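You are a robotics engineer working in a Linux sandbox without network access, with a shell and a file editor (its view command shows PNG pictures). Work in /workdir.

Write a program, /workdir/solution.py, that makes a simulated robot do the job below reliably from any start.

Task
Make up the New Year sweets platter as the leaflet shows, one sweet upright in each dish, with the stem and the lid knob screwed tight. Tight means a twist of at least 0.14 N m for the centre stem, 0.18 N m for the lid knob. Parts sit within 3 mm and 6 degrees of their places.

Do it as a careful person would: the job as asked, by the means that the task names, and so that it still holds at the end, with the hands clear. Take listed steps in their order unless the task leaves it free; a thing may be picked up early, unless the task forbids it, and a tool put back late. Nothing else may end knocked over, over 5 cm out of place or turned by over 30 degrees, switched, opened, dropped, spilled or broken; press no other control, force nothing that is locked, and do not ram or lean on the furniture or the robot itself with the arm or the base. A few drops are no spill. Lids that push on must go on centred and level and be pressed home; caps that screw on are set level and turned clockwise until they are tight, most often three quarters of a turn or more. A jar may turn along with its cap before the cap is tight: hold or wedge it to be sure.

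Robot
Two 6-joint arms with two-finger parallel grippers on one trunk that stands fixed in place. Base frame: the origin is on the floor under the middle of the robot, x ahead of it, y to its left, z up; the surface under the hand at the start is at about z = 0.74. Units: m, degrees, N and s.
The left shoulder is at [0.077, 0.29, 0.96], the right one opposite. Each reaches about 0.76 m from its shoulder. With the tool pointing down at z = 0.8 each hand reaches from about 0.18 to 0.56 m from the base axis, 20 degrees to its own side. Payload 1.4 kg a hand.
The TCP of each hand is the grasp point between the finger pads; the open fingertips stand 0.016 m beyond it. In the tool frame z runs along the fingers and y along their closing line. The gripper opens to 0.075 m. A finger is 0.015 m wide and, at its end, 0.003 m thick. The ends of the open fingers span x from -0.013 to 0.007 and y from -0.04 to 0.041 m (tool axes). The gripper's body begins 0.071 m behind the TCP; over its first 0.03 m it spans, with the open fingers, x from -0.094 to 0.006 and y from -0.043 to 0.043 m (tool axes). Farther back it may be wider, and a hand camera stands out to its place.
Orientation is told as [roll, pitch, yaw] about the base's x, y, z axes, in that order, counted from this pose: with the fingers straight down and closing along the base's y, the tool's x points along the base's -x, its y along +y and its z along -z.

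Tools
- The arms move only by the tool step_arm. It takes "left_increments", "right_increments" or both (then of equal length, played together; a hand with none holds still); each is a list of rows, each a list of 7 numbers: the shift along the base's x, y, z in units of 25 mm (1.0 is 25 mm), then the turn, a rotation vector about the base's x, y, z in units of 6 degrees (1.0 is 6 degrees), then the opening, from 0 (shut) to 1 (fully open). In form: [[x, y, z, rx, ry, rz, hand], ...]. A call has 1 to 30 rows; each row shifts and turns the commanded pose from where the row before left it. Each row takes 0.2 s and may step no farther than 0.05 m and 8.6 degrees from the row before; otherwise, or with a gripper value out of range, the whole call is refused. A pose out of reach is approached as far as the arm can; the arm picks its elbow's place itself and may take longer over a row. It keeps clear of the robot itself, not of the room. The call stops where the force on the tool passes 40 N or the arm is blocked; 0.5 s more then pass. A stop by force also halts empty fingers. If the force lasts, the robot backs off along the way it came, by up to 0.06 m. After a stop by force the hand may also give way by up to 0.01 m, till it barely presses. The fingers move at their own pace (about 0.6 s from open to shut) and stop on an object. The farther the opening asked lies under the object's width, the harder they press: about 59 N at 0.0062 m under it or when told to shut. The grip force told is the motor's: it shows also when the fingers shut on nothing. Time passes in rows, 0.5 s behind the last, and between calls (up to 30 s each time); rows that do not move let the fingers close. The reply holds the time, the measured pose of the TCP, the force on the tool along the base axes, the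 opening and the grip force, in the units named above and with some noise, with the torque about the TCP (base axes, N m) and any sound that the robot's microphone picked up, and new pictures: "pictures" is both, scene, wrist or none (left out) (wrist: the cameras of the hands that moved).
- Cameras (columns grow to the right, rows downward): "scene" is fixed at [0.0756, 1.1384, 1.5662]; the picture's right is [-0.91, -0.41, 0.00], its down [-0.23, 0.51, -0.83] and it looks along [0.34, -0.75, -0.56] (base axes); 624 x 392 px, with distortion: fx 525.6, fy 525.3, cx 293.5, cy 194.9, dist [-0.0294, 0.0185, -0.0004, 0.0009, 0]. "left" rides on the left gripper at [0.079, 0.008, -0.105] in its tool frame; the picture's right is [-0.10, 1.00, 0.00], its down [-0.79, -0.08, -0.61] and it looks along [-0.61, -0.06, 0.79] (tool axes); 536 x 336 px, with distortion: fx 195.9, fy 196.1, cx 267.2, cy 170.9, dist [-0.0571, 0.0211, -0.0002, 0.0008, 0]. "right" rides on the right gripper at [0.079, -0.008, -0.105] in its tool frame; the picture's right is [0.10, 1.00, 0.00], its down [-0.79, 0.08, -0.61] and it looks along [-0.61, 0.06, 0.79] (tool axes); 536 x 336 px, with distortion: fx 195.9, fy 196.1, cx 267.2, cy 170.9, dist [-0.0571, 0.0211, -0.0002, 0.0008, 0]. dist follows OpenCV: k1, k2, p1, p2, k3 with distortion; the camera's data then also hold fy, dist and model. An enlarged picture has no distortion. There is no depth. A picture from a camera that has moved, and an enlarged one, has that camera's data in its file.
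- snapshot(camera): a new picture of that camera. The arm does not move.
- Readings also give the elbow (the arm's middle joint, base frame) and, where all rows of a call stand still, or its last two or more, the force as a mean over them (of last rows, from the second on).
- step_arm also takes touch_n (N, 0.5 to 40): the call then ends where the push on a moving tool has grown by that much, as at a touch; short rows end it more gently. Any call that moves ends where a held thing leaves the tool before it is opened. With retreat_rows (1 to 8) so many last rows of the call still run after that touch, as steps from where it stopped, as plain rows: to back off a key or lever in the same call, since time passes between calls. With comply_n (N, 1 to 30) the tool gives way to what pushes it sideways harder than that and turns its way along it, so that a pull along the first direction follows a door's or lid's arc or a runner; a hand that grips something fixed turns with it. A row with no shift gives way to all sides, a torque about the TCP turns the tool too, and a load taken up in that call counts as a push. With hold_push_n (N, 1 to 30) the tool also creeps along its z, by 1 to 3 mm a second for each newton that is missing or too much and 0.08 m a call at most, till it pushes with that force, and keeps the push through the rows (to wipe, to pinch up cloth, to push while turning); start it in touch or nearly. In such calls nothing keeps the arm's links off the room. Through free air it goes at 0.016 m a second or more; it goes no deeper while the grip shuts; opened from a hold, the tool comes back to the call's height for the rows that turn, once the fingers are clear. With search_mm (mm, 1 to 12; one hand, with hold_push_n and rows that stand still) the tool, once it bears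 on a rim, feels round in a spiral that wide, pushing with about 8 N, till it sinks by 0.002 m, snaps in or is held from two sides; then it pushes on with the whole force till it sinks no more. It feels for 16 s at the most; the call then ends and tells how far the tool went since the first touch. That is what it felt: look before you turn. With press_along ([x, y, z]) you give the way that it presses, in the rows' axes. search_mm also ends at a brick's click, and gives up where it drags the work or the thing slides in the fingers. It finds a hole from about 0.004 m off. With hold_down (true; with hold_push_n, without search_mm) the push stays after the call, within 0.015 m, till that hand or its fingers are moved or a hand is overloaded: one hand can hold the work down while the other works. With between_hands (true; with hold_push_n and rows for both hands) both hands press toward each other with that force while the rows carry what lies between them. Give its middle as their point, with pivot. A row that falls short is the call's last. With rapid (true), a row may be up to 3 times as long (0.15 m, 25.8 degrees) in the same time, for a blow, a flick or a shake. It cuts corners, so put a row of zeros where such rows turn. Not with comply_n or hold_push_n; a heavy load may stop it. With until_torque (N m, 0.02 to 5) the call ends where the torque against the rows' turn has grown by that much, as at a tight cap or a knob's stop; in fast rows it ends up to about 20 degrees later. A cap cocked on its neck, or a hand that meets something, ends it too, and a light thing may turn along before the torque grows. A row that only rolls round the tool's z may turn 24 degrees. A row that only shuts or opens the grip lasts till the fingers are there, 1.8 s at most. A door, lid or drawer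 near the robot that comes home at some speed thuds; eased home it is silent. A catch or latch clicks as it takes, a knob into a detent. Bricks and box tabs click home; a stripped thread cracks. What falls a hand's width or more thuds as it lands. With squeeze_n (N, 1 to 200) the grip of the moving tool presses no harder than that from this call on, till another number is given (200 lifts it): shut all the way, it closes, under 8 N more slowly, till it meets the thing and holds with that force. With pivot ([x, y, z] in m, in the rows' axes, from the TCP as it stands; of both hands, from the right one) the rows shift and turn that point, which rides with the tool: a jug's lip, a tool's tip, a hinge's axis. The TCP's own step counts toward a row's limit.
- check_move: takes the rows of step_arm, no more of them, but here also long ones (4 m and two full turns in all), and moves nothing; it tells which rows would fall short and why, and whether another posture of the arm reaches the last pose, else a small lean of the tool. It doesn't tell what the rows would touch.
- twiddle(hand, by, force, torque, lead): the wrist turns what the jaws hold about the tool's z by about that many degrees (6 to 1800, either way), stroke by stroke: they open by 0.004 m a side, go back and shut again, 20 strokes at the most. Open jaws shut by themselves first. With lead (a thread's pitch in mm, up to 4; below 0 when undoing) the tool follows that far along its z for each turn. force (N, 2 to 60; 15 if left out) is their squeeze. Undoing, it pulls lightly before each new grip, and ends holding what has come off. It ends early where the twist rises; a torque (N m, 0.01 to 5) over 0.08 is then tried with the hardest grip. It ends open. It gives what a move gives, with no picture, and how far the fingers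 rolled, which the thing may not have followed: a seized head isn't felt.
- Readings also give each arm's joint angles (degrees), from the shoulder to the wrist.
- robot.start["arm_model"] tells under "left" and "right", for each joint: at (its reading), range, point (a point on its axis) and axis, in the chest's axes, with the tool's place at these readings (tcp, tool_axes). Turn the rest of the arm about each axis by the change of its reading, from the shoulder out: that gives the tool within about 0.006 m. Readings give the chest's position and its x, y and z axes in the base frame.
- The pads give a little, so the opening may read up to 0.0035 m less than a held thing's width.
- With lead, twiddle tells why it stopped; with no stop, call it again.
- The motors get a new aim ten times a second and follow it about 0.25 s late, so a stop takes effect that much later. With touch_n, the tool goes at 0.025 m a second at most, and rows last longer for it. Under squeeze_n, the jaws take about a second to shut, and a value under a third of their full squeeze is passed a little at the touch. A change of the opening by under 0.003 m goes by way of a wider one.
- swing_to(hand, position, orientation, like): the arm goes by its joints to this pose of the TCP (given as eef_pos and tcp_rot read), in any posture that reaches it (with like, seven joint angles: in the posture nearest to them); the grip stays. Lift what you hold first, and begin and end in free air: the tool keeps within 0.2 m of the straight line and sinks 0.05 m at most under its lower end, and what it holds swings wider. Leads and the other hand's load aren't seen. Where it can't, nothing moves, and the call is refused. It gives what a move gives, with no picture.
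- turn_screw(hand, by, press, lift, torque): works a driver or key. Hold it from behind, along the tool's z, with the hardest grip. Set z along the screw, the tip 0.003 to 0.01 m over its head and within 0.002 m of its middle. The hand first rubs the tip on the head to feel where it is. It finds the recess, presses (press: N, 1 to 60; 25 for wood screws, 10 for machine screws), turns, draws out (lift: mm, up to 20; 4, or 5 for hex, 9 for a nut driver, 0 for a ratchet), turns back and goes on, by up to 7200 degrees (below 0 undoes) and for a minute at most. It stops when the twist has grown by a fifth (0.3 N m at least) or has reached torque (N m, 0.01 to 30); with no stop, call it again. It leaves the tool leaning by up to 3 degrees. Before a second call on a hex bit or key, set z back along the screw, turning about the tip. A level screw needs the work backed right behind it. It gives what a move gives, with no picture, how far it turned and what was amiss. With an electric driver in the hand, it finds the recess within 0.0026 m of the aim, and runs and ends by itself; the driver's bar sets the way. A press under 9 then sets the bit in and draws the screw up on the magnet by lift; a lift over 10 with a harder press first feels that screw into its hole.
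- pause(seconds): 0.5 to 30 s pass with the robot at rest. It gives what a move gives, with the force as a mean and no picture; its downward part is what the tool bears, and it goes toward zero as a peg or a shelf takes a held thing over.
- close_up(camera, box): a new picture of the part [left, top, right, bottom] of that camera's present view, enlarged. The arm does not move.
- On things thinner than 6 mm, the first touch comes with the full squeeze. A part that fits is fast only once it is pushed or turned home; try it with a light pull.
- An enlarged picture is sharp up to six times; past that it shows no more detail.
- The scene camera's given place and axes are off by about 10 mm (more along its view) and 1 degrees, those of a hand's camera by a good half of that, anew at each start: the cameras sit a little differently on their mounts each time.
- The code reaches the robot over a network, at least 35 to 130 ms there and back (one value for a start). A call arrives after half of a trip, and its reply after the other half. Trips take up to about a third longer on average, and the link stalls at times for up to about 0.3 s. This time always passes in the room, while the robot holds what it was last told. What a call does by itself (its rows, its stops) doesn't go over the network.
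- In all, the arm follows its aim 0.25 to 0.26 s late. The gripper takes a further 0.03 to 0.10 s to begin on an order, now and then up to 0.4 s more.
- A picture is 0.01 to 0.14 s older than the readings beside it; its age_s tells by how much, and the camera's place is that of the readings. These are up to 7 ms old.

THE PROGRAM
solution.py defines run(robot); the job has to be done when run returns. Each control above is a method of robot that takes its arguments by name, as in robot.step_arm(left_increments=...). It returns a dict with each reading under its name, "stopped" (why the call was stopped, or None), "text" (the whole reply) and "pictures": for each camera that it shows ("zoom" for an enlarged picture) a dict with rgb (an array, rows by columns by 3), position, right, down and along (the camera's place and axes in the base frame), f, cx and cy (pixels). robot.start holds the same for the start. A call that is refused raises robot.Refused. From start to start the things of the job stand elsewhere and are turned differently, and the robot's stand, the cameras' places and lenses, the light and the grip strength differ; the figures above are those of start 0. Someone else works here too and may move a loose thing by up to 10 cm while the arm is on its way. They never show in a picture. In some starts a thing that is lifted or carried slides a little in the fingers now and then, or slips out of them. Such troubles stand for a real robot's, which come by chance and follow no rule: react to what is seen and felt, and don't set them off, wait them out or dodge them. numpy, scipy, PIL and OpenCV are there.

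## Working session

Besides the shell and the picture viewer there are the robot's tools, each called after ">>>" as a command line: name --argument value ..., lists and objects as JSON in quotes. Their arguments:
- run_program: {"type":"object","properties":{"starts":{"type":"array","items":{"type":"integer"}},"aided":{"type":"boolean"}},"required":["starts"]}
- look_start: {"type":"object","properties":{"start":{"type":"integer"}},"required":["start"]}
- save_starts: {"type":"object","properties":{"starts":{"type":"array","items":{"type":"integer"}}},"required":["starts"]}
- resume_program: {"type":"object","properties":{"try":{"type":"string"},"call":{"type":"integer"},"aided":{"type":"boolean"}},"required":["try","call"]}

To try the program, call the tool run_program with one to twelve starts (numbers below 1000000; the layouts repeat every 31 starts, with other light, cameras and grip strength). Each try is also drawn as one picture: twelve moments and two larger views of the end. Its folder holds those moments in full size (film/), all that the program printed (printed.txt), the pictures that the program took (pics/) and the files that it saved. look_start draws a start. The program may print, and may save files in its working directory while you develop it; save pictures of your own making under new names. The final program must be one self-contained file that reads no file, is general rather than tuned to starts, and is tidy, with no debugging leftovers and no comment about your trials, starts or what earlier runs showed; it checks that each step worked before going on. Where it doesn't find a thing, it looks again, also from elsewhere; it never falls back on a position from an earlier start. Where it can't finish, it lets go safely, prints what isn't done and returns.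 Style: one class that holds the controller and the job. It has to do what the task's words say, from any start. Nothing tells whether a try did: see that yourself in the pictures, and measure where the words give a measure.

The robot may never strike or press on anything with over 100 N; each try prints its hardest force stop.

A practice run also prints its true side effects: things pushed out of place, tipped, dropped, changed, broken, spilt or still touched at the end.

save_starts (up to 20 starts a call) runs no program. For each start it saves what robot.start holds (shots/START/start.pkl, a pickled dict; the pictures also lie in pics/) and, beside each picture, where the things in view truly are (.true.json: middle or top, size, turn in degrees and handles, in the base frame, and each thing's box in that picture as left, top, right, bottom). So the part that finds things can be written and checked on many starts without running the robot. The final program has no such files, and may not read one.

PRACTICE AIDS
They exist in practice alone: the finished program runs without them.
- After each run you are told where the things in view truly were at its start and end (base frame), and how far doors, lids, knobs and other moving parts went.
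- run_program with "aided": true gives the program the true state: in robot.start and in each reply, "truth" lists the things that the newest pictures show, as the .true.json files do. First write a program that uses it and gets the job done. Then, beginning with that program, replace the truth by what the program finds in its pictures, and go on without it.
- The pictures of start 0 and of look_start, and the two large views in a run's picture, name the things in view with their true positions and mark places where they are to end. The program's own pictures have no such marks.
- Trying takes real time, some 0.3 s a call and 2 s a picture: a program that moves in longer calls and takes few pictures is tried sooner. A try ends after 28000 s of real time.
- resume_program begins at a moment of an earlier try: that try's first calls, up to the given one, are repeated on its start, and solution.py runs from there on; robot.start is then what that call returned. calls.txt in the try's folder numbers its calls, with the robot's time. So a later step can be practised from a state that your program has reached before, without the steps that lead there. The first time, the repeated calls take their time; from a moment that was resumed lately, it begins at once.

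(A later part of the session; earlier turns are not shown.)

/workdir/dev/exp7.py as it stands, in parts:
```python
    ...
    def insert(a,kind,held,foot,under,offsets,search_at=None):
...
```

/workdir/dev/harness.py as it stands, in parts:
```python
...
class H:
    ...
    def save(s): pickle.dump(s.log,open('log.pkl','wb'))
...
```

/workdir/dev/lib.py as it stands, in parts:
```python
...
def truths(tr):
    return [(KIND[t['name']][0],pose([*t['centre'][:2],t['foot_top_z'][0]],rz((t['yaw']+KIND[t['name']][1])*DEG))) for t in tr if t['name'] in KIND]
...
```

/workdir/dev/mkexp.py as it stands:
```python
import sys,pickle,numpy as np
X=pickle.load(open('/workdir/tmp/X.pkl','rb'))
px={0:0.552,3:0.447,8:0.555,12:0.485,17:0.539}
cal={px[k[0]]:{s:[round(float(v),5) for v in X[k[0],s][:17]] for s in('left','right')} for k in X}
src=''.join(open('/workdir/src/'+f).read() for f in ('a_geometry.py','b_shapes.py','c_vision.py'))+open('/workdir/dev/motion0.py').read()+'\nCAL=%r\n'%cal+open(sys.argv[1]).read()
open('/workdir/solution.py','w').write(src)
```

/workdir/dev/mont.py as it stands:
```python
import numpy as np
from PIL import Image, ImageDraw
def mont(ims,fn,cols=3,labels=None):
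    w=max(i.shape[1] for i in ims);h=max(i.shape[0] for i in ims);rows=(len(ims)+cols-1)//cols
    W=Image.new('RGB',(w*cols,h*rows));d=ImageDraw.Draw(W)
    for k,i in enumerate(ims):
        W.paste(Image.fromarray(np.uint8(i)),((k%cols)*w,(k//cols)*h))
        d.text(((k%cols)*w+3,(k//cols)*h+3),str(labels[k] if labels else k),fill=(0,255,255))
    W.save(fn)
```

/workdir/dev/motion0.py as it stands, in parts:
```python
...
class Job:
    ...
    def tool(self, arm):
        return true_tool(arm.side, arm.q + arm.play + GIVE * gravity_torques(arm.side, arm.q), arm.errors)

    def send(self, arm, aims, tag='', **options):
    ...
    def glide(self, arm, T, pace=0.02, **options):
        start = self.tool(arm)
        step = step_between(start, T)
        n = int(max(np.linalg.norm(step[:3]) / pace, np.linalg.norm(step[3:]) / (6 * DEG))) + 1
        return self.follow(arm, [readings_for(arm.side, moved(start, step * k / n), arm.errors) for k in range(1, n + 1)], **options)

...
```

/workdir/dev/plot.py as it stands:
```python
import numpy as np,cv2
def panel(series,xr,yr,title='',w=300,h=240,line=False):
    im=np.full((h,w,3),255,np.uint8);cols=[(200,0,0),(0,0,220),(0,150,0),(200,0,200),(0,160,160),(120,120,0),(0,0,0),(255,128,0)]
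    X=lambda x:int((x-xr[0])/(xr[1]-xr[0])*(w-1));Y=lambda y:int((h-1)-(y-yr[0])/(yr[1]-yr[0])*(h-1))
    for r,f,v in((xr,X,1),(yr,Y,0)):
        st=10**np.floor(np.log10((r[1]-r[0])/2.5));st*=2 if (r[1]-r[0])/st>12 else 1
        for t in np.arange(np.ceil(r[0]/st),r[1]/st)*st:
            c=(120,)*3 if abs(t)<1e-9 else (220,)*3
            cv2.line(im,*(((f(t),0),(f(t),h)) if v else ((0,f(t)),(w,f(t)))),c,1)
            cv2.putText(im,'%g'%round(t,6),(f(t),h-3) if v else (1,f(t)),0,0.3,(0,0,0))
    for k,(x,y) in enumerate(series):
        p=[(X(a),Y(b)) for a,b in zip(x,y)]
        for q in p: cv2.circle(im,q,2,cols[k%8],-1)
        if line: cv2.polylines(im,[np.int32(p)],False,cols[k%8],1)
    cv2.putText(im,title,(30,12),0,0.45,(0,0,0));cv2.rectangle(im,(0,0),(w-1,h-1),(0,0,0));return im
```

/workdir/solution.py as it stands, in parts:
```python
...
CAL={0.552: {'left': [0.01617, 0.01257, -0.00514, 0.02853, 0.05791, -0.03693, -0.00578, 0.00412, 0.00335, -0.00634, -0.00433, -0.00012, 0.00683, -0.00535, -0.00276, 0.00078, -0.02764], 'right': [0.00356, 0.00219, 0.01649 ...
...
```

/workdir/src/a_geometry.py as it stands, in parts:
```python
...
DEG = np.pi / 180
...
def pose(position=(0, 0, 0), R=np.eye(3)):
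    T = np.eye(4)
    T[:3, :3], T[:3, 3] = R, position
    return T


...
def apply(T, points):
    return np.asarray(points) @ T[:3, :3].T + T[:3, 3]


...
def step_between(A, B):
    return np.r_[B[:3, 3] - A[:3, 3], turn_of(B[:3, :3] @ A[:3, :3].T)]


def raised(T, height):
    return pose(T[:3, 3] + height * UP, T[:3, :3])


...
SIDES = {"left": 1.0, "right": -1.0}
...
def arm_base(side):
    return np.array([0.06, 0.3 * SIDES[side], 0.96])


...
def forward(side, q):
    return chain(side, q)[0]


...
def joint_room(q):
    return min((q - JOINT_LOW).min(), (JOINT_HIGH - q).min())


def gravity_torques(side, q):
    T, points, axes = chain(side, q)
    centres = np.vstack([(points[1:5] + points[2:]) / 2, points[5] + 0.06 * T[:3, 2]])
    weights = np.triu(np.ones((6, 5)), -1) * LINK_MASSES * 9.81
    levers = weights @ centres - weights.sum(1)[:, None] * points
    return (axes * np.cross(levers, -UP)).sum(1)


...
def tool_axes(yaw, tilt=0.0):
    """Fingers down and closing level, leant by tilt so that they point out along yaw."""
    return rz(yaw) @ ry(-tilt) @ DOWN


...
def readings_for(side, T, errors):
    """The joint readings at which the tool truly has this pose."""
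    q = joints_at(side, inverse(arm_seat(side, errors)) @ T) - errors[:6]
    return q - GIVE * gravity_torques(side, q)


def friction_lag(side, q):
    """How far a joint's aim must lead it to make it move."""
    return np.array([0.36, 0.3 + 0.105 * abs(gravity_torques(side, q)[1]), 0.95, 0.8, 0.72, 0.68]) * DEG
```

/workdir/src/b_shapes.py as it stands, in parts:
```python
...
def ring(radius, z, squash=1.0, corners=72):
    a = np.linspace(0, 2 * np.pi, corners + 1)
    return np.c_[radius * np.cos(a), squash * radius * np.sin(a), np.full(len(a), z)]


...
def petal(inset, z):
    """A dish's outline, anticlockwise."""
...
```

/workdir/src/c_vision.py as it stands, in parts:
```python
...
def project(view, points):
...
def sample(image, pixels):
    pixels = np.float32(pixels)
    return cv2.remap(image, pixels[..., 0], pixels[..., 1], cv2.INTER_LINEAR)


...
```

```bash
cd /workdir && cat > dev/exp8.py <<'E'
def main(j,robot):
    px=[t for t in robot.start['truth'] if t['name']=='round platter'][0]['centre'][0]
    for s in SIDES: j.arms[s].errors=np.array(CAL[px][s])
    a=j.arms['left' if px==0.447 else 'right'];o=j.arms['right' if px==0.447 else 'left'];s=SIDES[a.side]
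    j.glide(o,pose([0.25,-0.35*s,0.96],tool_axes(0)),0.035)
    rng=np.random.default_rng(int(px*1000));out=[]
    V={'A':[(1.6,2),(-1.45,2),(1.3,2),(-1.15,2),(1.0,2),(-.85,2)],
       'B':[(x*(-1)**k,1) for k,x in enumerate(np.linspace(2.6,1.0,10))],
       'C':[(x*(-1)**k,2) for k,x in enumerate(np.linspace(2.0,0.8,10))],
       'D':[(x*(-1)**k,1) for k,x in enumerate(np.linspace(3.5,1.0,16))]}
    for n in range(40):
        while 1:
            sw=-s*rng.uniform(0,0.8);r=rng.uniform(.33,.56);t=rng.uniform(0,.6)
            T=pose(np.r_[arm_base(a.side)[:2]+r*np.array([np.cos(sw),np.sin(sw)]),0.85],tool_axes(sw+rng.uniform(-1.2,1.2),t))
            if min(joint_room(readings_for(a.side,raised(T,h),a.errors)) for h in(0,.03))>0.06 and T[0,3]<px+0.05: break
        j.glide(a,raised(T,0.03),0.035);q=readings_for(a.side,raised(T,0.03),a.errors);rec=dict(v='ABCD'[n%4],e0=a.q-q,p0=step_between(raised(T,.03),j.tool(a))[:3]);q1=a.q
        j.glide(a,T,0.008);q=readings_for(a.side,T,a.errors);rec.update(q=q,dq=q-q1,e=[a.q-q],p=[step_between(T,j.tool(a))[:3]]);c=q
        for k in range(3):
            lag=friction_lag(a.side,q)
            j.send(a,[c+lag*x for x,m in V[rec['v']] for _ in range(m)]+[c]);rec['e'].append(a.q-q);rec['p'].append(step_between(T,j.tool(a))[:3]);c=c-(a.q-q)*0.8
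        out.append(rec)
    pickle.dump(out,open('dither.pkl','wb'))
E
python3 dev/mkexp.py dev/exp8.py && python3 dev/mock0.py 3 12
```

```text
3 ok 853
12 ok 883
```

>>> run_program --starts '[3,12]' --aided true

```text
start 3: the program ran to its end; ended at 871 s after 231 calls; force stops 0; side effects: none; picture: runs/014_start3/film.png
truly, at the start (base frame, m): round platter middle [0.447, -0.031, 0.752], turned -91.0 degrees; cream petal dish middle [0.302, 0.204, 0.752], turned 179.0 degrees; jelly cup middle [0.261, 0.049, 0.756], turned -29.0 degrees; green petal dish middle [0.285, 0.341, 0.752], turned 166.0 degrees; chocolate ingot middle [0.248, -0.042, 0.755], turned -91.0 degrees; cream petal dish middle [0.447, 0.21, 0.752], turned 90.0 degrees; jelly cup middle [0.261, -0.178, 0.756], turned -152.0 degrees; green petal dish middle [0.418, 0.355, 0.752], turned 90.0 degrees; chocolate ingot middle [0.333, -0.544, 0.755], turned -76.0 degrees; cream petal dish middle [0.555, 0.175, 0.752], turned 90.0 degrees; jelly cup middle [0.28, -0.272, 0.756], turned -127.0 degrees; green petal dish middle [0.575, 0.365, 0.752], turned 139.0 degrees; chocolate ingot middle [0.294, -0.358, 0.755], turned 21.0 degrees; platter lid middle [0.465, -0.365, 0.766], turned -90.0 degrees; centre stem middle [0.679, -0.304, 0.774], turned 123.0 degrees; lid knob middle [0.304, -0.416, 0.753], turned 174.0 degrees
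truly, at the end (base frame, m): round platter middle [0.447, -0.031, 0.752], turned -91.0 degrees; cream petal dish middle [0.302, 0.204, 0.752], turned 179.0 degrees; jelly cup middle [0.261, 0.049, 0.756], turned -29.0 degrees; green petal dish middle [0.285, 0.341, 0.752], turned 166.0 degrees; chocolate ingot middle [0.248, -0.042, 0.755], turned -91.0 degrees; cream petal dish middle [0.447, 0.21, 0.752], turned 90.0 degrees; jelly cup middle [0.261, -0.178, 0.756], turned -152.0 degrees; green petal dish middle [0.418, 0.355, 0.752], turned 90.0 degrees; chocolate ingot middle [0.333, -0.544, 0.755], turned -76.0 degrees; cream petal dish middle [0.555, 0.175, 0.752], turned 90.0 degrees; jelly cup middle [0.28, -0.272, 0.756], turned -127.0 degrees; green petal dish middle [0.575, 0.365, 0.752], turned 139.0 degrees; chocolate ingot middle [0.294, -0.358, 0.755], turned 21.0 degrees; platter lid middle [0.465, -0.365, 0.766], turned -90.0 degrees; centre stem middle [0.679, -0.304, 0.774], turned 123.0 degrees; lid knob middle [0.304, -0.416, 0.753], turned 174.0 degrees

start 12: the program ran to its end; ended at 902 s after 231 calls; force stops 0; side effects: none; picture: runs/014_start12/film.png
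truly, at the start (base frame, m): round platter middle [0.485, 0.024, 0.752], turned -88.0 degrees; cream petal dish middle [0.304, 0.271, 0.752], turned -80.0 degrees; jelly cup middle [0.307, 0.114, 0.756], turned -2.0 degrees; green petal dish middle [0.358, 0.44, 0.752], turned -178.0 degrees; chocolate ingot middle [0.313, -0.137, 0.755], turned -73.0 degrees; cream petal dish middle [0.457, 0.231, 0.752], turned -69.0 degrees; jelly cup middle [0.32, 0.017, 0.756], turned 3.0 degrees; green petal dish middle [0.509, 0.395, 0.752], turned -103.0 degrees; chocolate ingot middle [0.515, -0.175, 0.755], turned -122.0 degrees; cream petal dish middle [0.605, 0.225, 0.752], turned 90.0 degrees; jelly cup middle [0.294, -0.251, 0.756], turned 59.0 degrees; green petal dish middle [0.7, 0.416, 0.752], turned 86.0 degrees; chocolate ingot middle [0.276, -0.327, 0.755], turned 118.0 degrees; platter lid middle [0.544, -0.369, 0.766], turned -2.0 degrees; centre stem middle [0.45, -0.213, 0.774], turned -143.0 degrees; lid knob middle [0.352, -0.391, 0.753], turned 128.0 degrees
truly, at the end (base frame, m): round platter middle [0.485, 0.024, 0.752], turned -88.0 degrees; cream petal dish middle [0.304, 0.271, 0.752], turned -80.0 degrees; jelly cup middle [0.307, 0.114, 0.756], turned -2.0 degrees; green petal dish middle [0.358, 0.44, 0.752], turned -178.0 degrees; chocolate ingot middle [0.313, -0.137, 0.755], turned -73.0 degrees; cream petal dish middle [0.457, 0.231, 0.752], turned -69.0 degrees; green petal dish middle [0.509, 0.395, 0.752], turned -103.0 degrees; chocolate ingot middle [0.515, -0.175, 0.755], turned -122.0 degrees; cream petal dish middle [0.605, 0.225, 0.752], turned 90.0 degrees; jelly cup middle [0.294, -0.251, 0.756], turned 59.0 degrees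; green petal dish middle [0.7, 0.416, 0.752], turned 86.0 degrees; chocolate ingot middle [0.276, -0.327, 0.755], turned 118.0 degrees; platter lid middle [0.544, -0.369, 0.766], turned -2.0 degrees; centre stem middle [0.45, -0.213, 0.774], turned -143.0 degrees; lid knob middle [0.352, -0.391, 0.753], turned 128.0 degrees; leaflet middle [0.744, 0.01, 0.873], turned -90.0 degrees
```

```bash
cd /workdir && cat > tmp/w4.py <<'E'
import sys;sys.path.insert(0,'dev')
from lib import *
D=sum([pickle.load(open(f'runs/014_start{s}/dither.pkl','rb')) for s in(3,12)],[])
rms=lambda x:np.sqrt(np.mean(np.square(x),0))
e=np.array([d['e0'] for d in D])/DEG;p=np.array([d['p0'] for d in D])*1e3;print('far glide',e.mean(0).round(2),e.std(0).round(2),p.mean(0).round(1),p.std(0).round(1))
e=np.array([d['e'][0] for d in D])/DEG;p=np.array([d['p'][0] for d in D])*1e3;print('descent',e.mean(0).round(2),e.std(0).round(2),p.mean(0).round(1),p.std(0).round(1))
dq=np.array([d['dq'] for d in D])/DEG;print('dq',dq.mean(0).round(2),dq.std(0).round(2))
for v in 'ABCD':
    for k in (1,2,3):
        e=np.array([d['e'][k] for d in D if d['v']==v])/DEG;p=np.array([d['p'][k] for d in D if d['v']==v])*1e3
        print(v,k,e.mean(0).round(2),e.std(0).round(2),'mm rms',rms(p).round(1),'max',abs(p).max(0).round(1))
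E
python3 tmp/w4.py
```

```text
far glide [ 0.03  0.22  0.06 -0.05 -0.02  0.16] [0.23 0.44 1.02 0.78 0.21 0.37] [-0.6  0.1 -1.7] [2.2 1.5 2.6]
descent [ 0.03  0.18  0.03  0.09 -0.03  0.13] [0.19 0.38 0.89 0.64 0.13 0.23] [-0.8  0.2 -0.8] [2.2 1.3 1.9]
dq [-0.02  1.87  4.18 -6.28  0.02 -0.15] [0.23 0.95 1.45 0.86 0.21 0.37]
A 1 [ 0.02  0.14  0.1  -0.04 -0.06  0.11] [0.17 0.33 0.91 0.63 0.14 0.23] mm rms [2.2 1.6 2.8] max [3.7 3.1 5. ]
A 2 [ 0.02  0.06  0.07 -0.12  0.01  0.03] [0.07 0.2  0.38 0.24 0.08 0.1 ] mm rms [1.2 1.2 2. ] max [2.6 2.8 5.4]
A 3 [-0.01  0.04  0.07 -0.01 -0.01  0.01] [0.09 0.25 0.32 0.28 0.07 0.12] mm rms [0.9 0.9 1.7] max [2.  1.9 4.4]
B 1 [ 0.04  0.07  0.1  -0.01  0.01  0.13] [0.21 0.43 1.06 0.64 0.12 0.26] mm rms [2.5 1.2 2.3] max [5.  2.9 5.2]
B 2 [-0.03 -0.03  0.03 -0.03  0.02 -0.01] [0.08 0.21 0.46 0.3  0.07 0.1 ] mm rms [1.3 1.1 1.8] max [2.7 2.4 5.8]
B 3 [ 0.01  0.04 -0.12 -0.   -0.01  0.  ] [0.1  0.19 0.39 0.21 0.07 0.12] mm rms [1.4 1.4 1.5] max [3.6 3.4 3.5]
C 1 [ 0.03  0.24  0.15 -0.01 -0.01  0.12] [0.22 0.37 0.91 0.64 0.09 0.31] mm rms [3.  1.2 2.9] max [6.3 2.7 6.4]
C 2 [-0.03  0.04 -0.1  -0.02 -0.02  0.02] [0.1  0.15 0.32 0.3  0.1  0.14] mm rms [1.3 1.1 1.4] max [2.7 2.1 3.3]
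C 3 [-0.02 -0.07  0.14 -0.04 -0.02 -0.  ] [0.09 0.16 0.23 0.26 0.09 0.14] mm rms [1.2 0.8 1.1] max [2.7 1.5 2.3]
D 1 [ 0.05  0.18  0.16 -0.06  0.01  0.15] [0.2  0.42 0.77 0.65 0.24 0.33] mm rms [3.2 1.6 3.8] max [5.9 3.8 7.1]
D 2 [ 0.02 -0.02  0.14 -0.05  0.    0.07] [0.09 0.22 0.25 0.24 0.15 0.17] mm rms [1.5 0.9 1.5] max [3.6 2.7 3.9]
D 3 [-0.01  0.07 -0.14  0.11  0.03  0.  ] [0.13 0.21 0.37 0.25 0.13 0.14] mm rms [1.6 0.6 1.2] max [3.7 1.4 2.7]
```

```bash
cd /workdir && cat > tmp/w5.py <<'E'
import sys;sys.path.insert(0,'dev')
from lib import *
for st,s in((3,'left'),(12,'right')):
    D=pickle.load(open(f'runs/014_start{st}/dither.pkl','rb'))
    for d in D[:14]: print(d['v'],(d['q']/DEG).round(0),(d['e0']/DEG).round(1),(d['e'][0]/DEG).round(1),(d['e'][1]/DEG).round(1),(d['p'][1]*1e3).round(1))
    q=np.array([d['q'] for d in D]);e=np.array([d['e'][1] for d in D])/DEG;g=np.array([gravity_torques(s,x) for x in q])
    for j in range(6):
        A=np.c_[np.ones(len(q)),q[:,j],g[:,j]];c=np.linalg.lstsq(A,e[:,j],rcond=None)[0];print(j,c.round(2),e[:,j].std().round(2),(e[:,j]-A@c).std().round(2))
E
python3 tmp/w5.py
```

```text
A [29. 47. 67. 51. 96. 32.] [ 0.2  0.3  0.1 -0.1  0.1  0.3] [ 0.2 -0.3  0.8 -0.1  0.1  0.1] [ 0.1  0.2  0.8 -0.5  0.1  0.1] [-3.  -1.  -4.2]
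B [ 35.  36.  87.  45. 119.  77.] [-0.2  0.2  0.5 -0.4 -0.3 -0.4] [-0.1 -0.   0.2  0.2 -0.3 -0.1] [-0.  -0.1  0.8 -0.3  0.  -0.2] [-1.9  2.9 -2.5]
C [ -1.  23. 106.  36.  76. -42.] [-0.1 -0.1  0.3 -0.3  0.   0.5] [-0.1  0.   0.2 -0.   0.  -0. ] [-0.1  0.2  0.6 -0.  -0.1 -0.2] [-3.4 -0.2 -2.7]
D [ 19.  35.  88.  44. 106.  62.] [ 0.   0.3 -0.1 -0.4 -0.1 -0.3] [-0.   0.4 -0.1  0.2  0.   0.1] [ 0.1  0.2  0.5 -0.5  0.   0.1] [-0.6  0.7 -3.6]
A [ 10.  25. 105.  29.  76. -29.] [ 0.   0.5  0.6 -0.7  0.1  0.5] [-0.   0.2  0.5 -0.3  0.1  0.2] [ 0.1  0.3  0.7 -0.5  0.2  0.3] [-3.  -0.2 -4.3]
B [ 44.  19. 112.  38.  98.  48.] [ 0.2  0.4  0.2 -0.4 -0.  -0.2] [ 0.1  0.4  0.  -0.1 -0.   0.1] [ 0.1  0.2  0.2 -0.1  0.1  0.2] [-0.8  1.1 -2.4]
C [ 26.  17. 118.  13.  92.  10.] [ 0.   0.2  0.6 -0.5  0.2  0.6] [-0.   0.3  0.1  0.1 -0.1  0.2] [ 0.   0.3  0.2  0.  -0.1  0. ] [-2.4 -0.1 -2.9]
D [38. 36. 85. 44. 87. -5.] [-0.2  0.2  0.1 -0.2  0.   0.2] [-0.1  0.2  0.3 -0.4 -0.1  0.2] [-0.2  0.3 -0.1  0.1 -0.1  0. ] [ 1.1  1.8 -1.2]
A [ 26.  17. 117.  13.  87.   1.] [ 0.1 -0.1  0.6  0.2  0.1  0.2] [0.1 0.2 0.2 0.3 0.1 0.2] [ 0.1  0.1  0.4 -0.2  0.1  0.3] [-2.6 -0.4 -2.8]
B [ 36.  41.  77.  56.  85. -47.] [ 0.1 -0.2  0.9 -0.6 -0.1  0.6] [ 0.1 -0.   0.5 -0.1 -0.1  0.4] [ 0.2  0.   0.9 -0.3 -0.   0.5] [-3.2  2.  -3.1]
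C [ 51.  43.  75.  41. 117.  62.] [ 0.2 -0.4  1.1 -0.8 -0.4 -0. ] [ 0.2 -0.1  0.8 -0.2 -0.1  0.2] [ 0.3  0.2  0.6 -0.2  0.1  0.5] [-2.3  1.3 -4. ]
D [ 32.  22. 107.  41.  89.   3.] [ 0.4  0.1  1.  -0.7  0.1  0.9] [ 0.3  0.4  0.1 -0.1  0.   0.5] [ 0.3  0.5  0.9 -0.3  0.2  0.7] [-5.9  0.8 -6.1]
A [ 17.  28.  99.  46.  79. -59.] [-0.   0.2  0.1 -0.1  0.1  0.4] [ 0.   0.4  0.2 -0.3  0.1  0.4] [ 0.   0.6  0.1 -0.3 -0.1  0.3] [-0.9 -0.9 -3.3]
B [ 20.   9. 127.  16.  81. -11.] [ 0.1  0.7  0.2 -0.3 -0.1  0.1] [-0.1  0.4  0.5 -0.5 -0.2  0.1] [ 0.2 -0.1  0.8 -0.4  0.1  0.4] [-2.9  0.8 -3.1]
0 [0.07 0.16 0.  ] 0.15 0.15
1 [-0.55 -1.25  0.13] 0.31 0.3
2 [ 1.44 -0.37  0.02] 0.46 0.44
3 [-0.4  -0.24 -0.03] 0.35 0.34
4 [ 1.47 -0.94 -3.6 ] 0.19 0.17
5 [0.31 0.03 0.  ] 0.22 0.22
A [ 25.  26. 102.  30.  85. -11.] [0.1 0.1 0.2 0.3 0.1 0.3] [0.1 0.3 0.  0.2 0.1 0.1] [-0.2  0.1  0.1  0.  -0.1 -0. ] [-1.2 -0.6 -1.9]
B [ 41.  22. 109.  23. 105.  34.] [ 0.   0.4  0.4 -0.3 -0.5 -0.5] [ 0.   0.1  0.1  0.2 -0.1  0.1] [ 0.  -0.1 -0.1  0.3 -0.1 -0.1] [-0.2 -1.  -0. ]
C [ 37.  29.  96.  41.  82. -30.] [-0.   0.1 -0.   0.1  0.1  0.1] [ 0.   0.1  0.2 -0.1  0.1  0.1] [-0.2  0.1  0.3  0.1  0.  -0.3] [-1.3 -1.3 -1.6]
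D [ 44.  13. 121.  17.  95.  12.] [-0.2  0.4 -0.2  0.2 -0.3 -0.5] [-0.2  0.2 -0.1  0.4 -0.  -0.3] [-0.2 -0.3 -0.6 -0.4 -0.4 -0.6] [5.2 2.8 5.1]
A [27. 36. 85. 43. 93. 16.] [-0.5  0.   0.1 -0.1 -0.1 -0.4] [-0.2  0.2 -0.1  0.4 -0.  -0.2] [-0.2  0.1 -0.2  0.4 -0.1 -0.1] [ 0.3 -2.8  0.1]
B [ 21.  23. 108.  20.  87.  -3.] [-0.1  0.3 -0.2  0.3 -0.1 -0. ] [-0.1 -0.   0.1  0.3 -0.1  0.1] [-0.1 -0.  -0.1  0.4 -0.1 -0.2] [-0.9  0.   0.9]
C [19. 44. 74. 59. 89. -2.] [ 0.   0.4 -0.7  0.4 -0.1 -0. ] [-0.   0.2 -0.3  0.3 -0.1 -0. ] [-0.1  0.1 -0.6  0.2 -0.  -0. ] [0.9 1.2 1.1]
D [ 9. 46. 69. 60. 91. 29.] [-0.1  0.6 -1.2  1.  -0.  -0.3] [-0.1  0.3 -0.5  0.4 -0.1 -0.1] [ 0.  -0.2 -0.4  0.2  0.  -0.2] [1.7 0.1 4. ]
A [ 23.  38.  83.  44. 108.  56.] [ 0.1  0.5 -0.2 -0.1 -0.4 -0.4] [ 0.2  0.7 -1.2  0.8 -0.   0.1] [ 0.   0.4 -0.8  0.5 -0.1 -0. ] [1.3 0.9 0.3]
B [ 18.  43.  75.  41.  66. -51.] [ 0.2  0.3 -0.7  0.4  0.3  0.4] [ 0.1  0.4 -0.8  0.7  0.1  0.3] [-0.   0.1 -0.5  0.6  0.1  0.1] [-0.8  0.4  0.2]
C [39. 44. 72. 55. 93. 37.] [ 0.   0.4 -0.9  0.5  0.2 -0.2] [-0.   0.5 -0.7  0.4  0.1  0.1] [-0.   0.7 -0.5  0.2  0.1  0.1] [ 1.2 -1.3 -2.5]
D [  4.  24. 108.  20.  72. -31.] [-0.1  0.5 -1.   0.3  0.4  0.6] [-0.1  0.3 -0.6  0.6  0.1  0.2] [ 0.2  0.1 -0.3  0.6  0.   0.1] [-0.8  0.4 -0.2]
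A [41. 50. 61. 48. 87. -7.] [ 0.4 -0.  -0.  -0.1 -0.   0. ] [ 0.1  0.1  0.1 -0.2 -0.   0. ] [ 0.1  0.1 -1.1  0.5  0.1  0.1] [1.4 3.1 5. ]
B [ 39.  48.  65.  60.  82. -64.] [ 0.1  0.6 -0.3  0.7 -0.2  0.1] [-0.1  0.5 -0.7  0.5 -0.2  0.1] [-0.   0.3 -0.2  0.2 -0.1  0.1] [-1.5  0.5 -2. ]
0 [ 0.06 -0.31  0.  ] 0.18 0.17
1 [ 2.25  3.67 -0.42] 0.38 0.36
2 [-4.64  0.97  0.49] 0.6 0.54
3 [ 0.32  0.3  -0.07] 0.36 0.35
4 [ 5.93 -3.78 -9.91] 0.13 0.13
5 [-0.05  0.09 -0.  ] 0.22 0.21
```

```bash
cd /workdir && sed -n 5,8p runs/014_start3/calls.txt | cut -c1-400; cat > tmp/w6.py <<'E'
import sys;sys.path.insert(0,'dev')
from lib import *
from plot import *
for st,s in((3,'left'),(12,'right')):
    D=pickle.load(open(f'runs/014_start{st}/dither.pkl','rb'))
    E=np.array([step_between(forward(s,d['q']),forward(s,d['q']+d['e'][1])) for d in D])
    for k in range(6): print(np.round(E[:,k]*(1e3 if k<3 else 10/DEG)).astype(int).tolist())
L=pickle.load(open('runs/014_start3/log.pkl','rb'));print(L[30]['r']['text'][:1500])
E
python3 tmp/w6.py
```

```text
5 14.6 s step_arm
6 18.4 s step_arm
7 21.3 s step_arm
8 23.4 s step_arm
[-2, -2, -4, -1, -3, -1, -2, 0, -2, -4, -3, -5, 0, -3, -3, -2, -3, -3, -6, -3, -1, -3, -4, -5, -3, -4, -3, -5, -2, -2, -4, 0, -3, -2, -3, -5, -4, -4, -3, -1]
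[1, 2, 1, 0, 0, 0, 1, 1, 0, 1, 0, 1, -1, 0, 0, -1, -2, 0, 1, 0, -1, 0, -1, 1, 2, 1, 3, 2, 1, -1, -1, -1, 0, -2, 0, 1, 1, 0, -1, -2]
[-5, -3, -4, -3, -5, -2, -4, -2, -3, -4, -5, -6, -4, -3, -3, -1, -2, -3, -7, -3, -3, -4, -6, -5, -3, -5, -3, -8, -5, -1, -5, 0, -1, -1, -4, -6, -4, -1, -1, -2]
[3, 3, 0, 0, 2, 2, 2, 1, 1, 3, 2, 7, -1, 0, 2, -4, -1, 1, 2, 0, -2, 1, -3, 0, -1, 0, 0, 8, 0, 0, -1, -4, -2, -2, 2, 5, 1, -1, -2, -3]
[4, 3, 6, 1, 6, 2, 6, 3, 3, 6, 3, 8, 4, 3, 6, -1, 3, 2, 5, 4, -2, 0, 4, 5, 2, 3, 1, 7, 4, -3, 2, -3, 2, -1, 4, 5, 4, 3, 1, -6]
[0, -1, -1, 0, 2, 1, 0, 2, 2, 3, 2, 4, 2, 2, 1, -3, 1, 0, 2, 4, 2, 3, 2, 1, 2, 0, 2, 4, 3, 1, 1, 0, 0, 0, 0, 4, 2, 3, 2, 1]
[-1, -1, -1, 5, 0, 0, 2, 1, 2, 0, 0, -1, 1, 0, -2, -3, 0, 0, 1, 5, -2, 1, 0, -1, 1, 2, 0, 1, 2, 3, 4, 0, 4, 4, 4, 0, 2, 4, 2, -4]
[-1, 0, -2, 4, -1, -1, 0, 0, 1, -1, 0, 1, 3, 0, 1, -1, 1, -1, 1, 2, 1, 1, 1, 0, 0, 0, -1, 0, 0, -1, 0, -4, 0, 0, -1, -1, -2, -1, -2, 0]
[-2, 1, -2, 5, 0, 0, 1, 3, 1, 1, -3, 0, 4, -1, 0, -3, 1, 0, 0, 5, -2, 2, 0, 2, 1, 2, -3, -1, 0, 1, 0, -4, 2, 0, 0, -3, 0, 1, -1, -5]
[0, -1, -3, 9, -1, -1, 1, 0, 1, -1, -4, 0, 3, -1, -3, -5, -2, -4, 1, 4, 0, -1, -1, -1, -1, 0, -1, -2, 0, -1, 0, -11, 0, 1, -3, -2, -3, 1, -3, 0]
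[3, 1, 3, -9, 3, 2, -2, -4, 1, 2, 3, 4, -4, 3, 4, 6, 2, 2, 0, -8, 5, -1, 1, 1, 0, -2, 5, 4, 2, 3, 1, 10, 2, 0, 2, 10, 4, -1, 6, 13]
[-1, 2, 1, 5, 0, 1, 0, 2, 1, -1, -1, 1, 0, -1, 2, -1, 1, -1, -1, 4, -1, -1, -3, -2, 0, 0, 1, -1, 0, -1, -1, -4, 0, 0, 0, -4, 1, -1, 0, 0]
time: 112.3
left_eef_pos: [0.3056, 0.0498, 0.8797]
left_tcp_rot: [-3.6, -13.4, 5.4]
left_ft_force: [-1.0, 1.9, -0.5]
left_ft_torque: [0.01, -0.01, -0.06]
left_grip_width: 0.0749
left_grip_force: 0.0
left_joint angles: [43.9, 16.5, 0.0, 108.0, 44.0, 97.7, 48.1]
left_elbow: [0.1298, 0.2336, 1.2154]
right_eef_pos: [0.2489, -0.3526, 0.9599]
right_tcp_rot: [-1.1, 0.0, 2.1]
right_ft_force: [1.1, 0.4, 0.5]
right_ft_torque: [-0.02, 0.02, -0.04]
right_grip_width: 0.075
right_grip_force: 0.1
right_joint angles: [-11.6, -7.4, 0.0, 116.1, 71.1, 91.1, -13.7]
right_elbow: [0.0448, -0.2967, 1.2206]
left joints allow a turn about the tool's z of: [170.0, -70.0]
chest position: [0.0001, -0.0, 0.9601]
chest axes: [[1.0, 0.0, 0.0], [0.0, 1.0, 0.0], [0.0, 0.0, 1.0]]
```

```bash
cd /workdir
cat tmp/u4.py | head -40; cat dev/mont.py; cat > tmp/w7.py <<'E'
import sys;sys.path.insert(0,'dev')
from lib import *
from PIL import Image
V=pickle.load(open('tmp/V.pkl','rb'));print(len(V),list(vars(V[0])))
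ims=[]
for st in (1,6,9,14,16,19,33,38,41):
    s=pickle.load(open(f'shots/{st}/start.pkl','rb'));ims.append(s['pictures']['right' if st%2 else 'left']['rgb'])
Image.fromarray(np.vstack([np.hstack(ims[k:k+3]) for k in (0,3,6)])).save('tmp/a.png')
E
python3 tmp/w7.py
```

```text
import sys;sys.path.insert(0,'dev')
from lib import *
import time
from scipy.optimize import least_squares
def campose(v,x):
    return forward(v.side,v.q+x[:6])@moved(v.M,x[6:12])
def resect(v,obs):
    # camera pose from fits with true poses
    C=v.T
    for it in range(3):
        A=np.eye(6)*1e-3;b=np.zeros(6)
        for k,P,f in obs:
            To=C@inverse(v.T)@f.T;e=step_between(To,P);R=np.kron(np.eye(2),(C@inverse(v.T))[:3,:3])
            S=np.linalg.inv(R@f.information@R.T+np.eye(6))+np.diag(np.r_[[.0004**2]*3,[.004**2]*2,.006**2]);d=To[:3,3]-C[:3,3]
            S[:3,:3]+=np.outer(d,d)*(.003 if k in('platter','cream','green') else .03)**2
            if k not in('platter','cream','green'): S[3:,3:]+=np.eye(3)
            W=np.linalg.inv(S);W/=1+(e@W@e/20 if it else 0);J=np.eye(6);J[:3,3:]=-skew(d);A+=J.T@W@J;b+=J.T@W@e
        C=moved(C,np.linalg.solve(A,b))
    return C,A
if __name__=='__main__':
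  OUT=[]
  for st in (0,3,8,12,17):
    L=pickle.load(open(f'runs/009_start{st}/log.pkl','rb'));TR=truths(L[0]['r']['truth'])
    if len(TR)<16: TR=max((truths(e['r'].get('truth',[])) for e in L),key=len)
    for side in SIDES:
        M=inverse(read_pose(L[0]['r'],side))@camera_pose(L[0]['r']['pictures'][side])
        V=[]
        for e in L:
            if e['tag']=='view' and side in e['r']['pictures']:
                v=mkview(e['r']['pictures'][side],side,M);v.lag=joints_at(side,e['cmd'][side])-v.q;V.append(v)
        x=np.zeros(12);t0=time.time()
        for ps in range(3):
            D=[]
            for v in V:
                v.T=campose(v,x);obs=[]
                for k,P in TR:
                    if ps==0 and k!='platter': continue
                    if ps==1 and k not in('platter','cream','green','jelly'): continue
                    px=edges_in(v,k,P)[1]
                    if (sample(v.free,px[None])>.9).mean()<.6 or np.linalg.norm(P[:3,3]-v.T[:3,3])>.55: continue
import numpy as np
from PIL import Image, ImageDraw
def mont(ims,fn,cols=3,labels=None):
    w=max(i.shape[1] for i in ims);h=max(i.shape[0] for i in ims);rows=(len(ims)+cols-1)//cols
    W=Image.new('RGB',(w*cols,h*rows));d=ImageDraw.Draw(W)
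    for k,i in enumerate(ims):
        W.paste(Image.fromarray(np.uint8(i)),((k%cols)*w,(k//cols)*h))
        d.text(((k%cols)*w+3,(k//cols)*h+3),str(labels[k] if labels else k),fill=(0,255,255))
    W.save(fn)
324 ['rgb', 'free', 'T', 'side', 'q', 'M', 'focal', 'centre', 'dist', 'lag', 'T0', 'A', 'st', 'obs']
```

View /workdir/tmp/a.png

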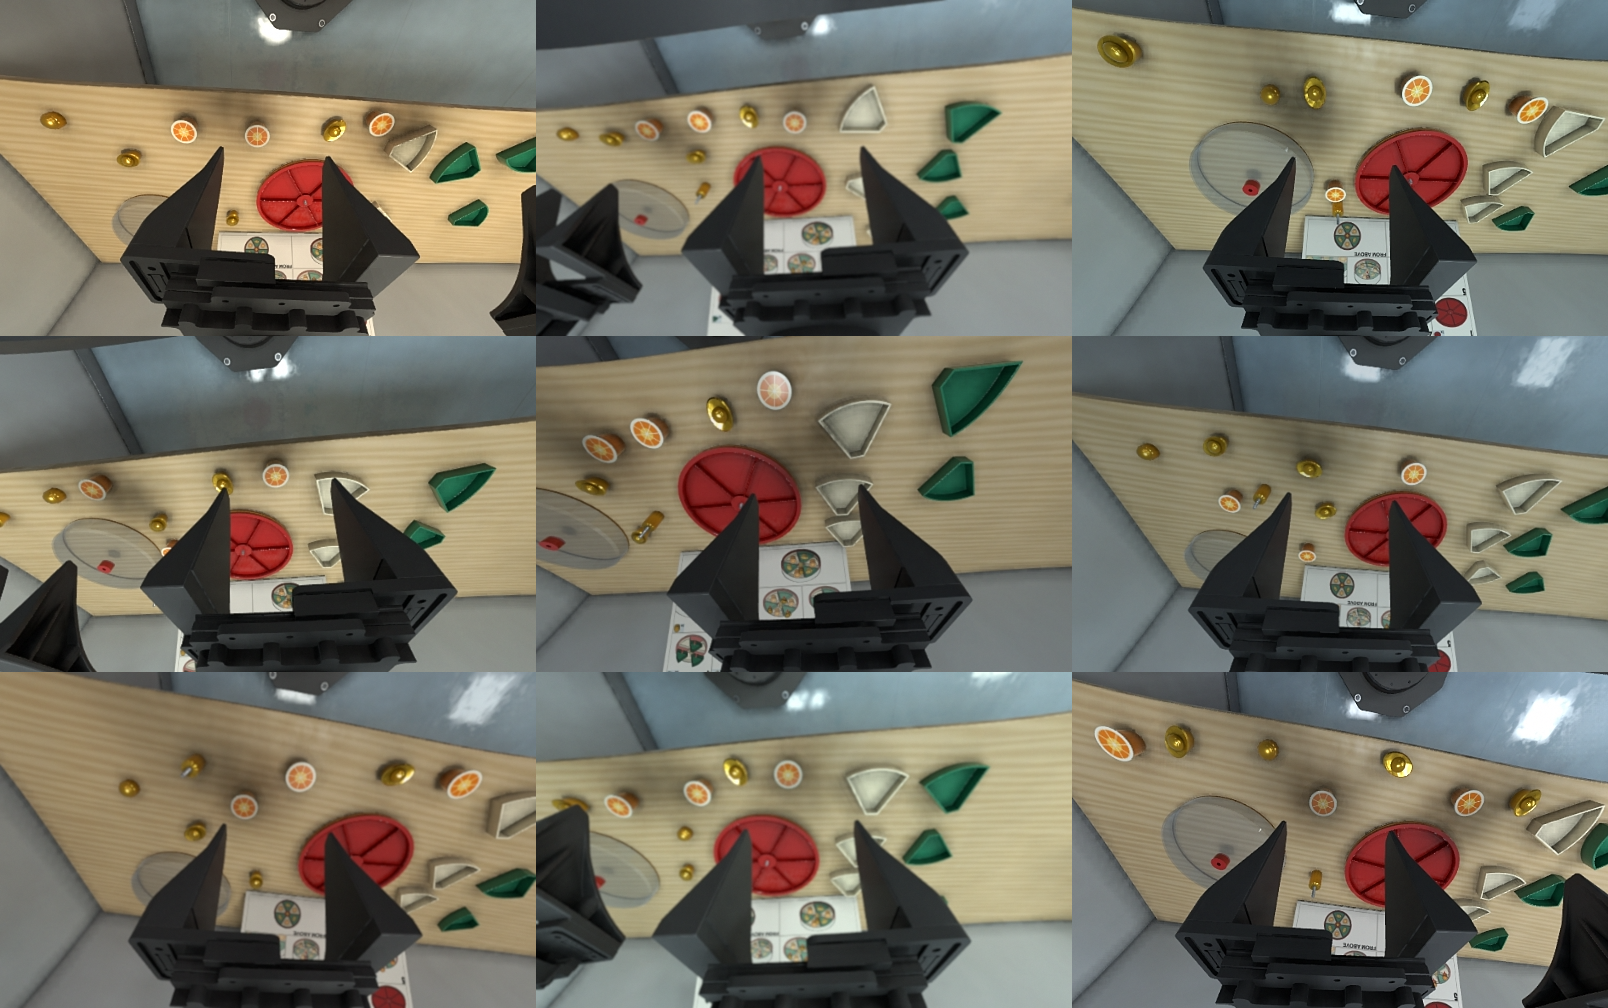

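```bash
cd /workdir && cat > tmp/w8.py <<'E'
import sys;sys.path.insert(0,'dev')
from lib import *
V=pickle.load(open('tmp/V.pkl','rb'))
def tints(rgb):
    L=np.log(cv2.GaussianBlur(np.float32(rgb),(0,0),1.0)+8);u,v=L[...,0]-L[...,1],L[...,1]-L[...,2]
    wood=(u>0)&(u<0.3)&(v>0.12)&(v<0.5)&(L[...,1]>4.3)
    return u-np.median(u[wood]),v-np.median(v[wood]),L[...,1]-np.median(L[...,1][wood]),(np.median(u[wood]),np.median(v[wood]))
S={};W={}
for v in V[::2]:
    u,w,l,m=tints(v.rgb);W.setdefault((v.st,v.side),[]).append(m)
    TR=truths(max((e['r'].get('truth',[]) for e in pickle.load(open(f'runs/009_start{v.st}/log.pkl','rb'))),key=len)) if v.st not in S else S[v.st];S[v.st]=TR
    for o in v.obs:
        k,P=o[0],o[1]
        pts={'platter':np.vstack([ring(r,.006) for r in(.04,.07)]),'cream':np.vstack([petal(i,.024) for i in(.0013,.01,.015)]),'green':petal(.012,.02),'jelly':np.vstack([ring(r,.032) for r in(.006,.013)]),
             'ingot':np.vstack([ring(r,.02) for r in(.004,.011)]),'knob':np.vstack([ring(r,.013) for r in(.003,.008)]),'stem':np.vstack([ring(.006,z) for z in(.01,.03)]),'lid':ring(.009,.047)}[k]
        px=project(v,apply(P,pts));ok=sample(v.free,px[None])[0]>.99
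        if ok.sum()>5: S.setdefault(k,[]).append(np.c_[[sample(x,px[None])[0][ok] for x in(u,w,l)]].T)
        if k in('knob','stem','ingot','jelly'):
            px=project(v,apply(P,ring(.034,0)));ok=sample(v.free,px[None])[0]>.99
            S.setdefault('near',[]).append(np.c_[[sample(x,px[None])[0][ok] for x in(u,w,l)]].T)
for k in S:
    if isinstance(k,str):
        A=np.vstack(S[k]);print(k.ljust(8),*[np.percentile(A[:,i],[2,10,50,90,98]).round(2) for i in range(3)])
for k in W: print(k,np.mean(W[k],0).round(2),np.std(W[k],0).round(3))
M=[]
for st in list(range(20))+list(range(31,43)):
    s=pickle.load(open(f'shots/{st}/start.pkl','rb'))
    for h in SIDES: M.append(tints(s['pictures'][h]['rgb'])[3])
print(np.percentile(M,[0,5,50,95,100],axis=0).T.round(2))
E
python3 tmp/w8.py
```

```text
platter  [0.61 0.83 1.02 1.46 1.76] [-0.29 -0.26 -0.22 -0.17 -0.13] [-2.28 -1.82 -1.12 -0.9  -0.72]
ingot    [0.01 0.05 0.11 0.17 0.21] [0.28 0.47 0.75 1.12 1.36] [-0.79 -0.63 -0.26  0.11  0.28]
near     [-0.06 -0.02  0.    0.08  0.26] [-0.1  -0.04  0.    0.28  0.74] [-0.47 -0.29 -0.02  0.13  0.31]
jelly    [0.01 0.05 0.15 0.35 0.42] [0.   0.16 0.28 0.48 0.69] [-0.42 -0.19  0.09  0.3   0.44]
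stem     [0.03 0.09 0.23 0.27 0.28] [0.22 0.5  0.93 1.12 1.16] [-0.57 -0.49 -0.38 -0.14  0.08]
cream    [-0.14 -0.1  -0.07 -0.05 -0.03] [-0.18 -0.13 -0.1  -0.04 -0.02] [-0.56 -0.36  0.09  0.29  0.44]
green    [-1.44 -1.33 -1.   -0.66 -0.39] [-0.14 -0.06  0.02  0.09  0.12] [-1.39 -1.14 -0.65 -0.35 -0.11]
lid      [0.09 0.65 0.9  1.01 1.05] [-0.25 -0.23 -0.2  -0.16 -0.13] [-1.23 -1.14 -1.05 -0.81  0.  ]
knob     [0.02 0.06 0.11 0.17 0.19] [0.34 0.45 0.71 0.84 0.91] [-0.49 -0.43 -0.13  0.18  0.33]
(0, 'left') [0.01 0.17] [0.002 0.003]
(0, 'right') [0.07 0.2 ] [0.001 0.005]
(3, 'left') [0.08 0.23] [0.004 0.005]
(3, 'right') [0.04 0.21] [0.002 0.005]
(8, 'left') [0.05 0.2 ] [0.002 0.005]
(8, 'right') [0.02 0.18] [0.003 0.006]
(12, 'left') [0.08 0.21] [0.006 0.004]
(12, 'right') [0.08 0.19] [0.002 0.006]
(17, 'left') [0.04 0.15] [0.021 0.021]
(17, 'right') [0.03 0.15] [0.001 0.003]
[[0.01 0.03 0.07 0.13 0.16]
 [0.15 0.17 0.22 0.27 0.33]]
```

```bash
cd /workdir && cat tmp/u7.py | head -30; grep -n "fingz" dev/exp5.py; python3 - <<'E'
import json,glob,numpy as np
names={}
for f in sorted(glob.glob('shots/*/pics/*scene.true.json')):
    tr=json.load(open(f));tr=tr if isinstance(tr,list) else tr.get('things',tr)
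    P=[t for t in tr if t['name']=='round platter'][0]['centre']
    o=[(t['name'],round(t['centre'][0]-P[0],2),round(t['centre'][1]-P[1],2)) for t in tr if not any(w in t['name'] for w in('petal','platter','jelly','ingot','stem','knob'))]
    st=int(f.split('/')[1])
    if st<20: print(st,len(tr)-len(o),P[:2],o, 'far',round(max(np.hypot(t['centre'][0]-.06,t['centre'][1]-.3) for t in tr if 'petal' in t['name']),3))
E
```

```text
import sys;sys.path.insert(0,'dev')
from shapefit import *
from cal import true_cam
X=pickle.load(open('tmp/X.pkl','rb'))
def zooms(run,st):
    L=pickle.load(open(f'runs/{run}_start{st}/log.pkl','rb'));TR=max((truths(e['r'].get('truth',[])) for e in L),key=len);out=[]
    for i,e in enumerate(L):
        if 'zoom' in e['r'].get('pictures',{}):
            side=e['cam'];M=inverse(read_pose(L[0]['r'],side))@camera_pose(L[0]['r']['pictures'][side]);v=mkview(e['r']['pictures']['zoom'],side,M)
            v.lag=joints_at(side,e['cmd'][side])-v.q;v.T=true_cam(v,X[st,side]);v.tag=e['tag'];v.i=i;out.append(v)
    return out,TR
if __name__=='__main__':
  Z,TR=zooms('005',3);ims=[]
  KEYS=dict(platter=['pR','pH','pRi','pRib','pHub','pHubH','pW'],cream=['dR','dL','dG','dT'],green=['dR','dL','dG','dT'],jelly=['jR','jI','jB','jT'],ingot=['ia0','ib0','ia1','ib1','iz1','iz2','ia3','ib3','iD'],knob=['kR','kH','kD'],stem=['sR','sH'],lid=['lR','lH','lT','bR','bZ','bHole'])
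  for kind,keys in KEYS.items():
    views=[]
    for v in Z:
        if v.tag==kind+'_z':
            P=min((P for k,P in TR if k==kind),key=lambda P:np.linalg.norm(project(v,P[:3,3]+.015*UP)-[268,166]));views.append((v,P,[.0008]*3+[.002]*2+[.01]))
    if kind=='platter':
        for st in(0,3):
            Z2,T2=zooms('004',st);views+=[(v,T2[0][1],[.0008]*3+[.002]*2+[.01]) for v in Z2[::4]]
    F=fit_shape(kind,views,keys,slack=.004)
    for f,(v,P,_) in list(zip(F,views))[:6]: print('    ',round(f.match,2),round(f.shown,2),(step_between(P,f.T)*np.r_[[1e3]*3,[57.3]*3]).round(1))
    ims+=[show(v,[f],1)[:,60:460] for f,(v,_,_) in list(zip(F,views))[-3 if kind=='lid' else -2:]][:3 if kind=='lid' else 1 if kind=='stem' else 2]
  mont(ims,'tmp/a.png',4)
42:        for h in SIGN: s.zoom(h,[168,120,368,245],'fingz')
0 16 [0.552, 0.022] [] far 0.668
1 16 [0.555, -0.04] [] far 0.709
10 16 [0.497, 0.016] [] far 0.664
11 16 [0.505, 0.01] [] far 0.55
12 16 [0.485, 0.024] [] far 0.65
13 16 [0.505, 0.11] [] far 0.712
14 16 [0.555, -0.04] [] far 0.723
15 16 [0.562, 0.118] [] far 0.717
16 16 [0.455, 0.16] [] far 0.643
17 16 [0.539, 0.094] [] far 0.717
18 16 [0.605, 0.02] [] far 0.648
19 16 [0.539, 0.014] [] far 0.659
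2 16 [0.504, 0.12] [] far 0.655
3 16 [0.447, -0.031] [] far 0.519
4 16 [0.605, 0.01] [] far 0.681
5 16 [0.501, 0.067] [] far 0.582
6 16 [0.505, 0.013] [] far 0.676
7 16 [0.505, 0.072] [] far 0.675
8 16 [0.555, 0.06] [] far 0.667
9 16 [0.505, -0.04] [] far 0.575
```

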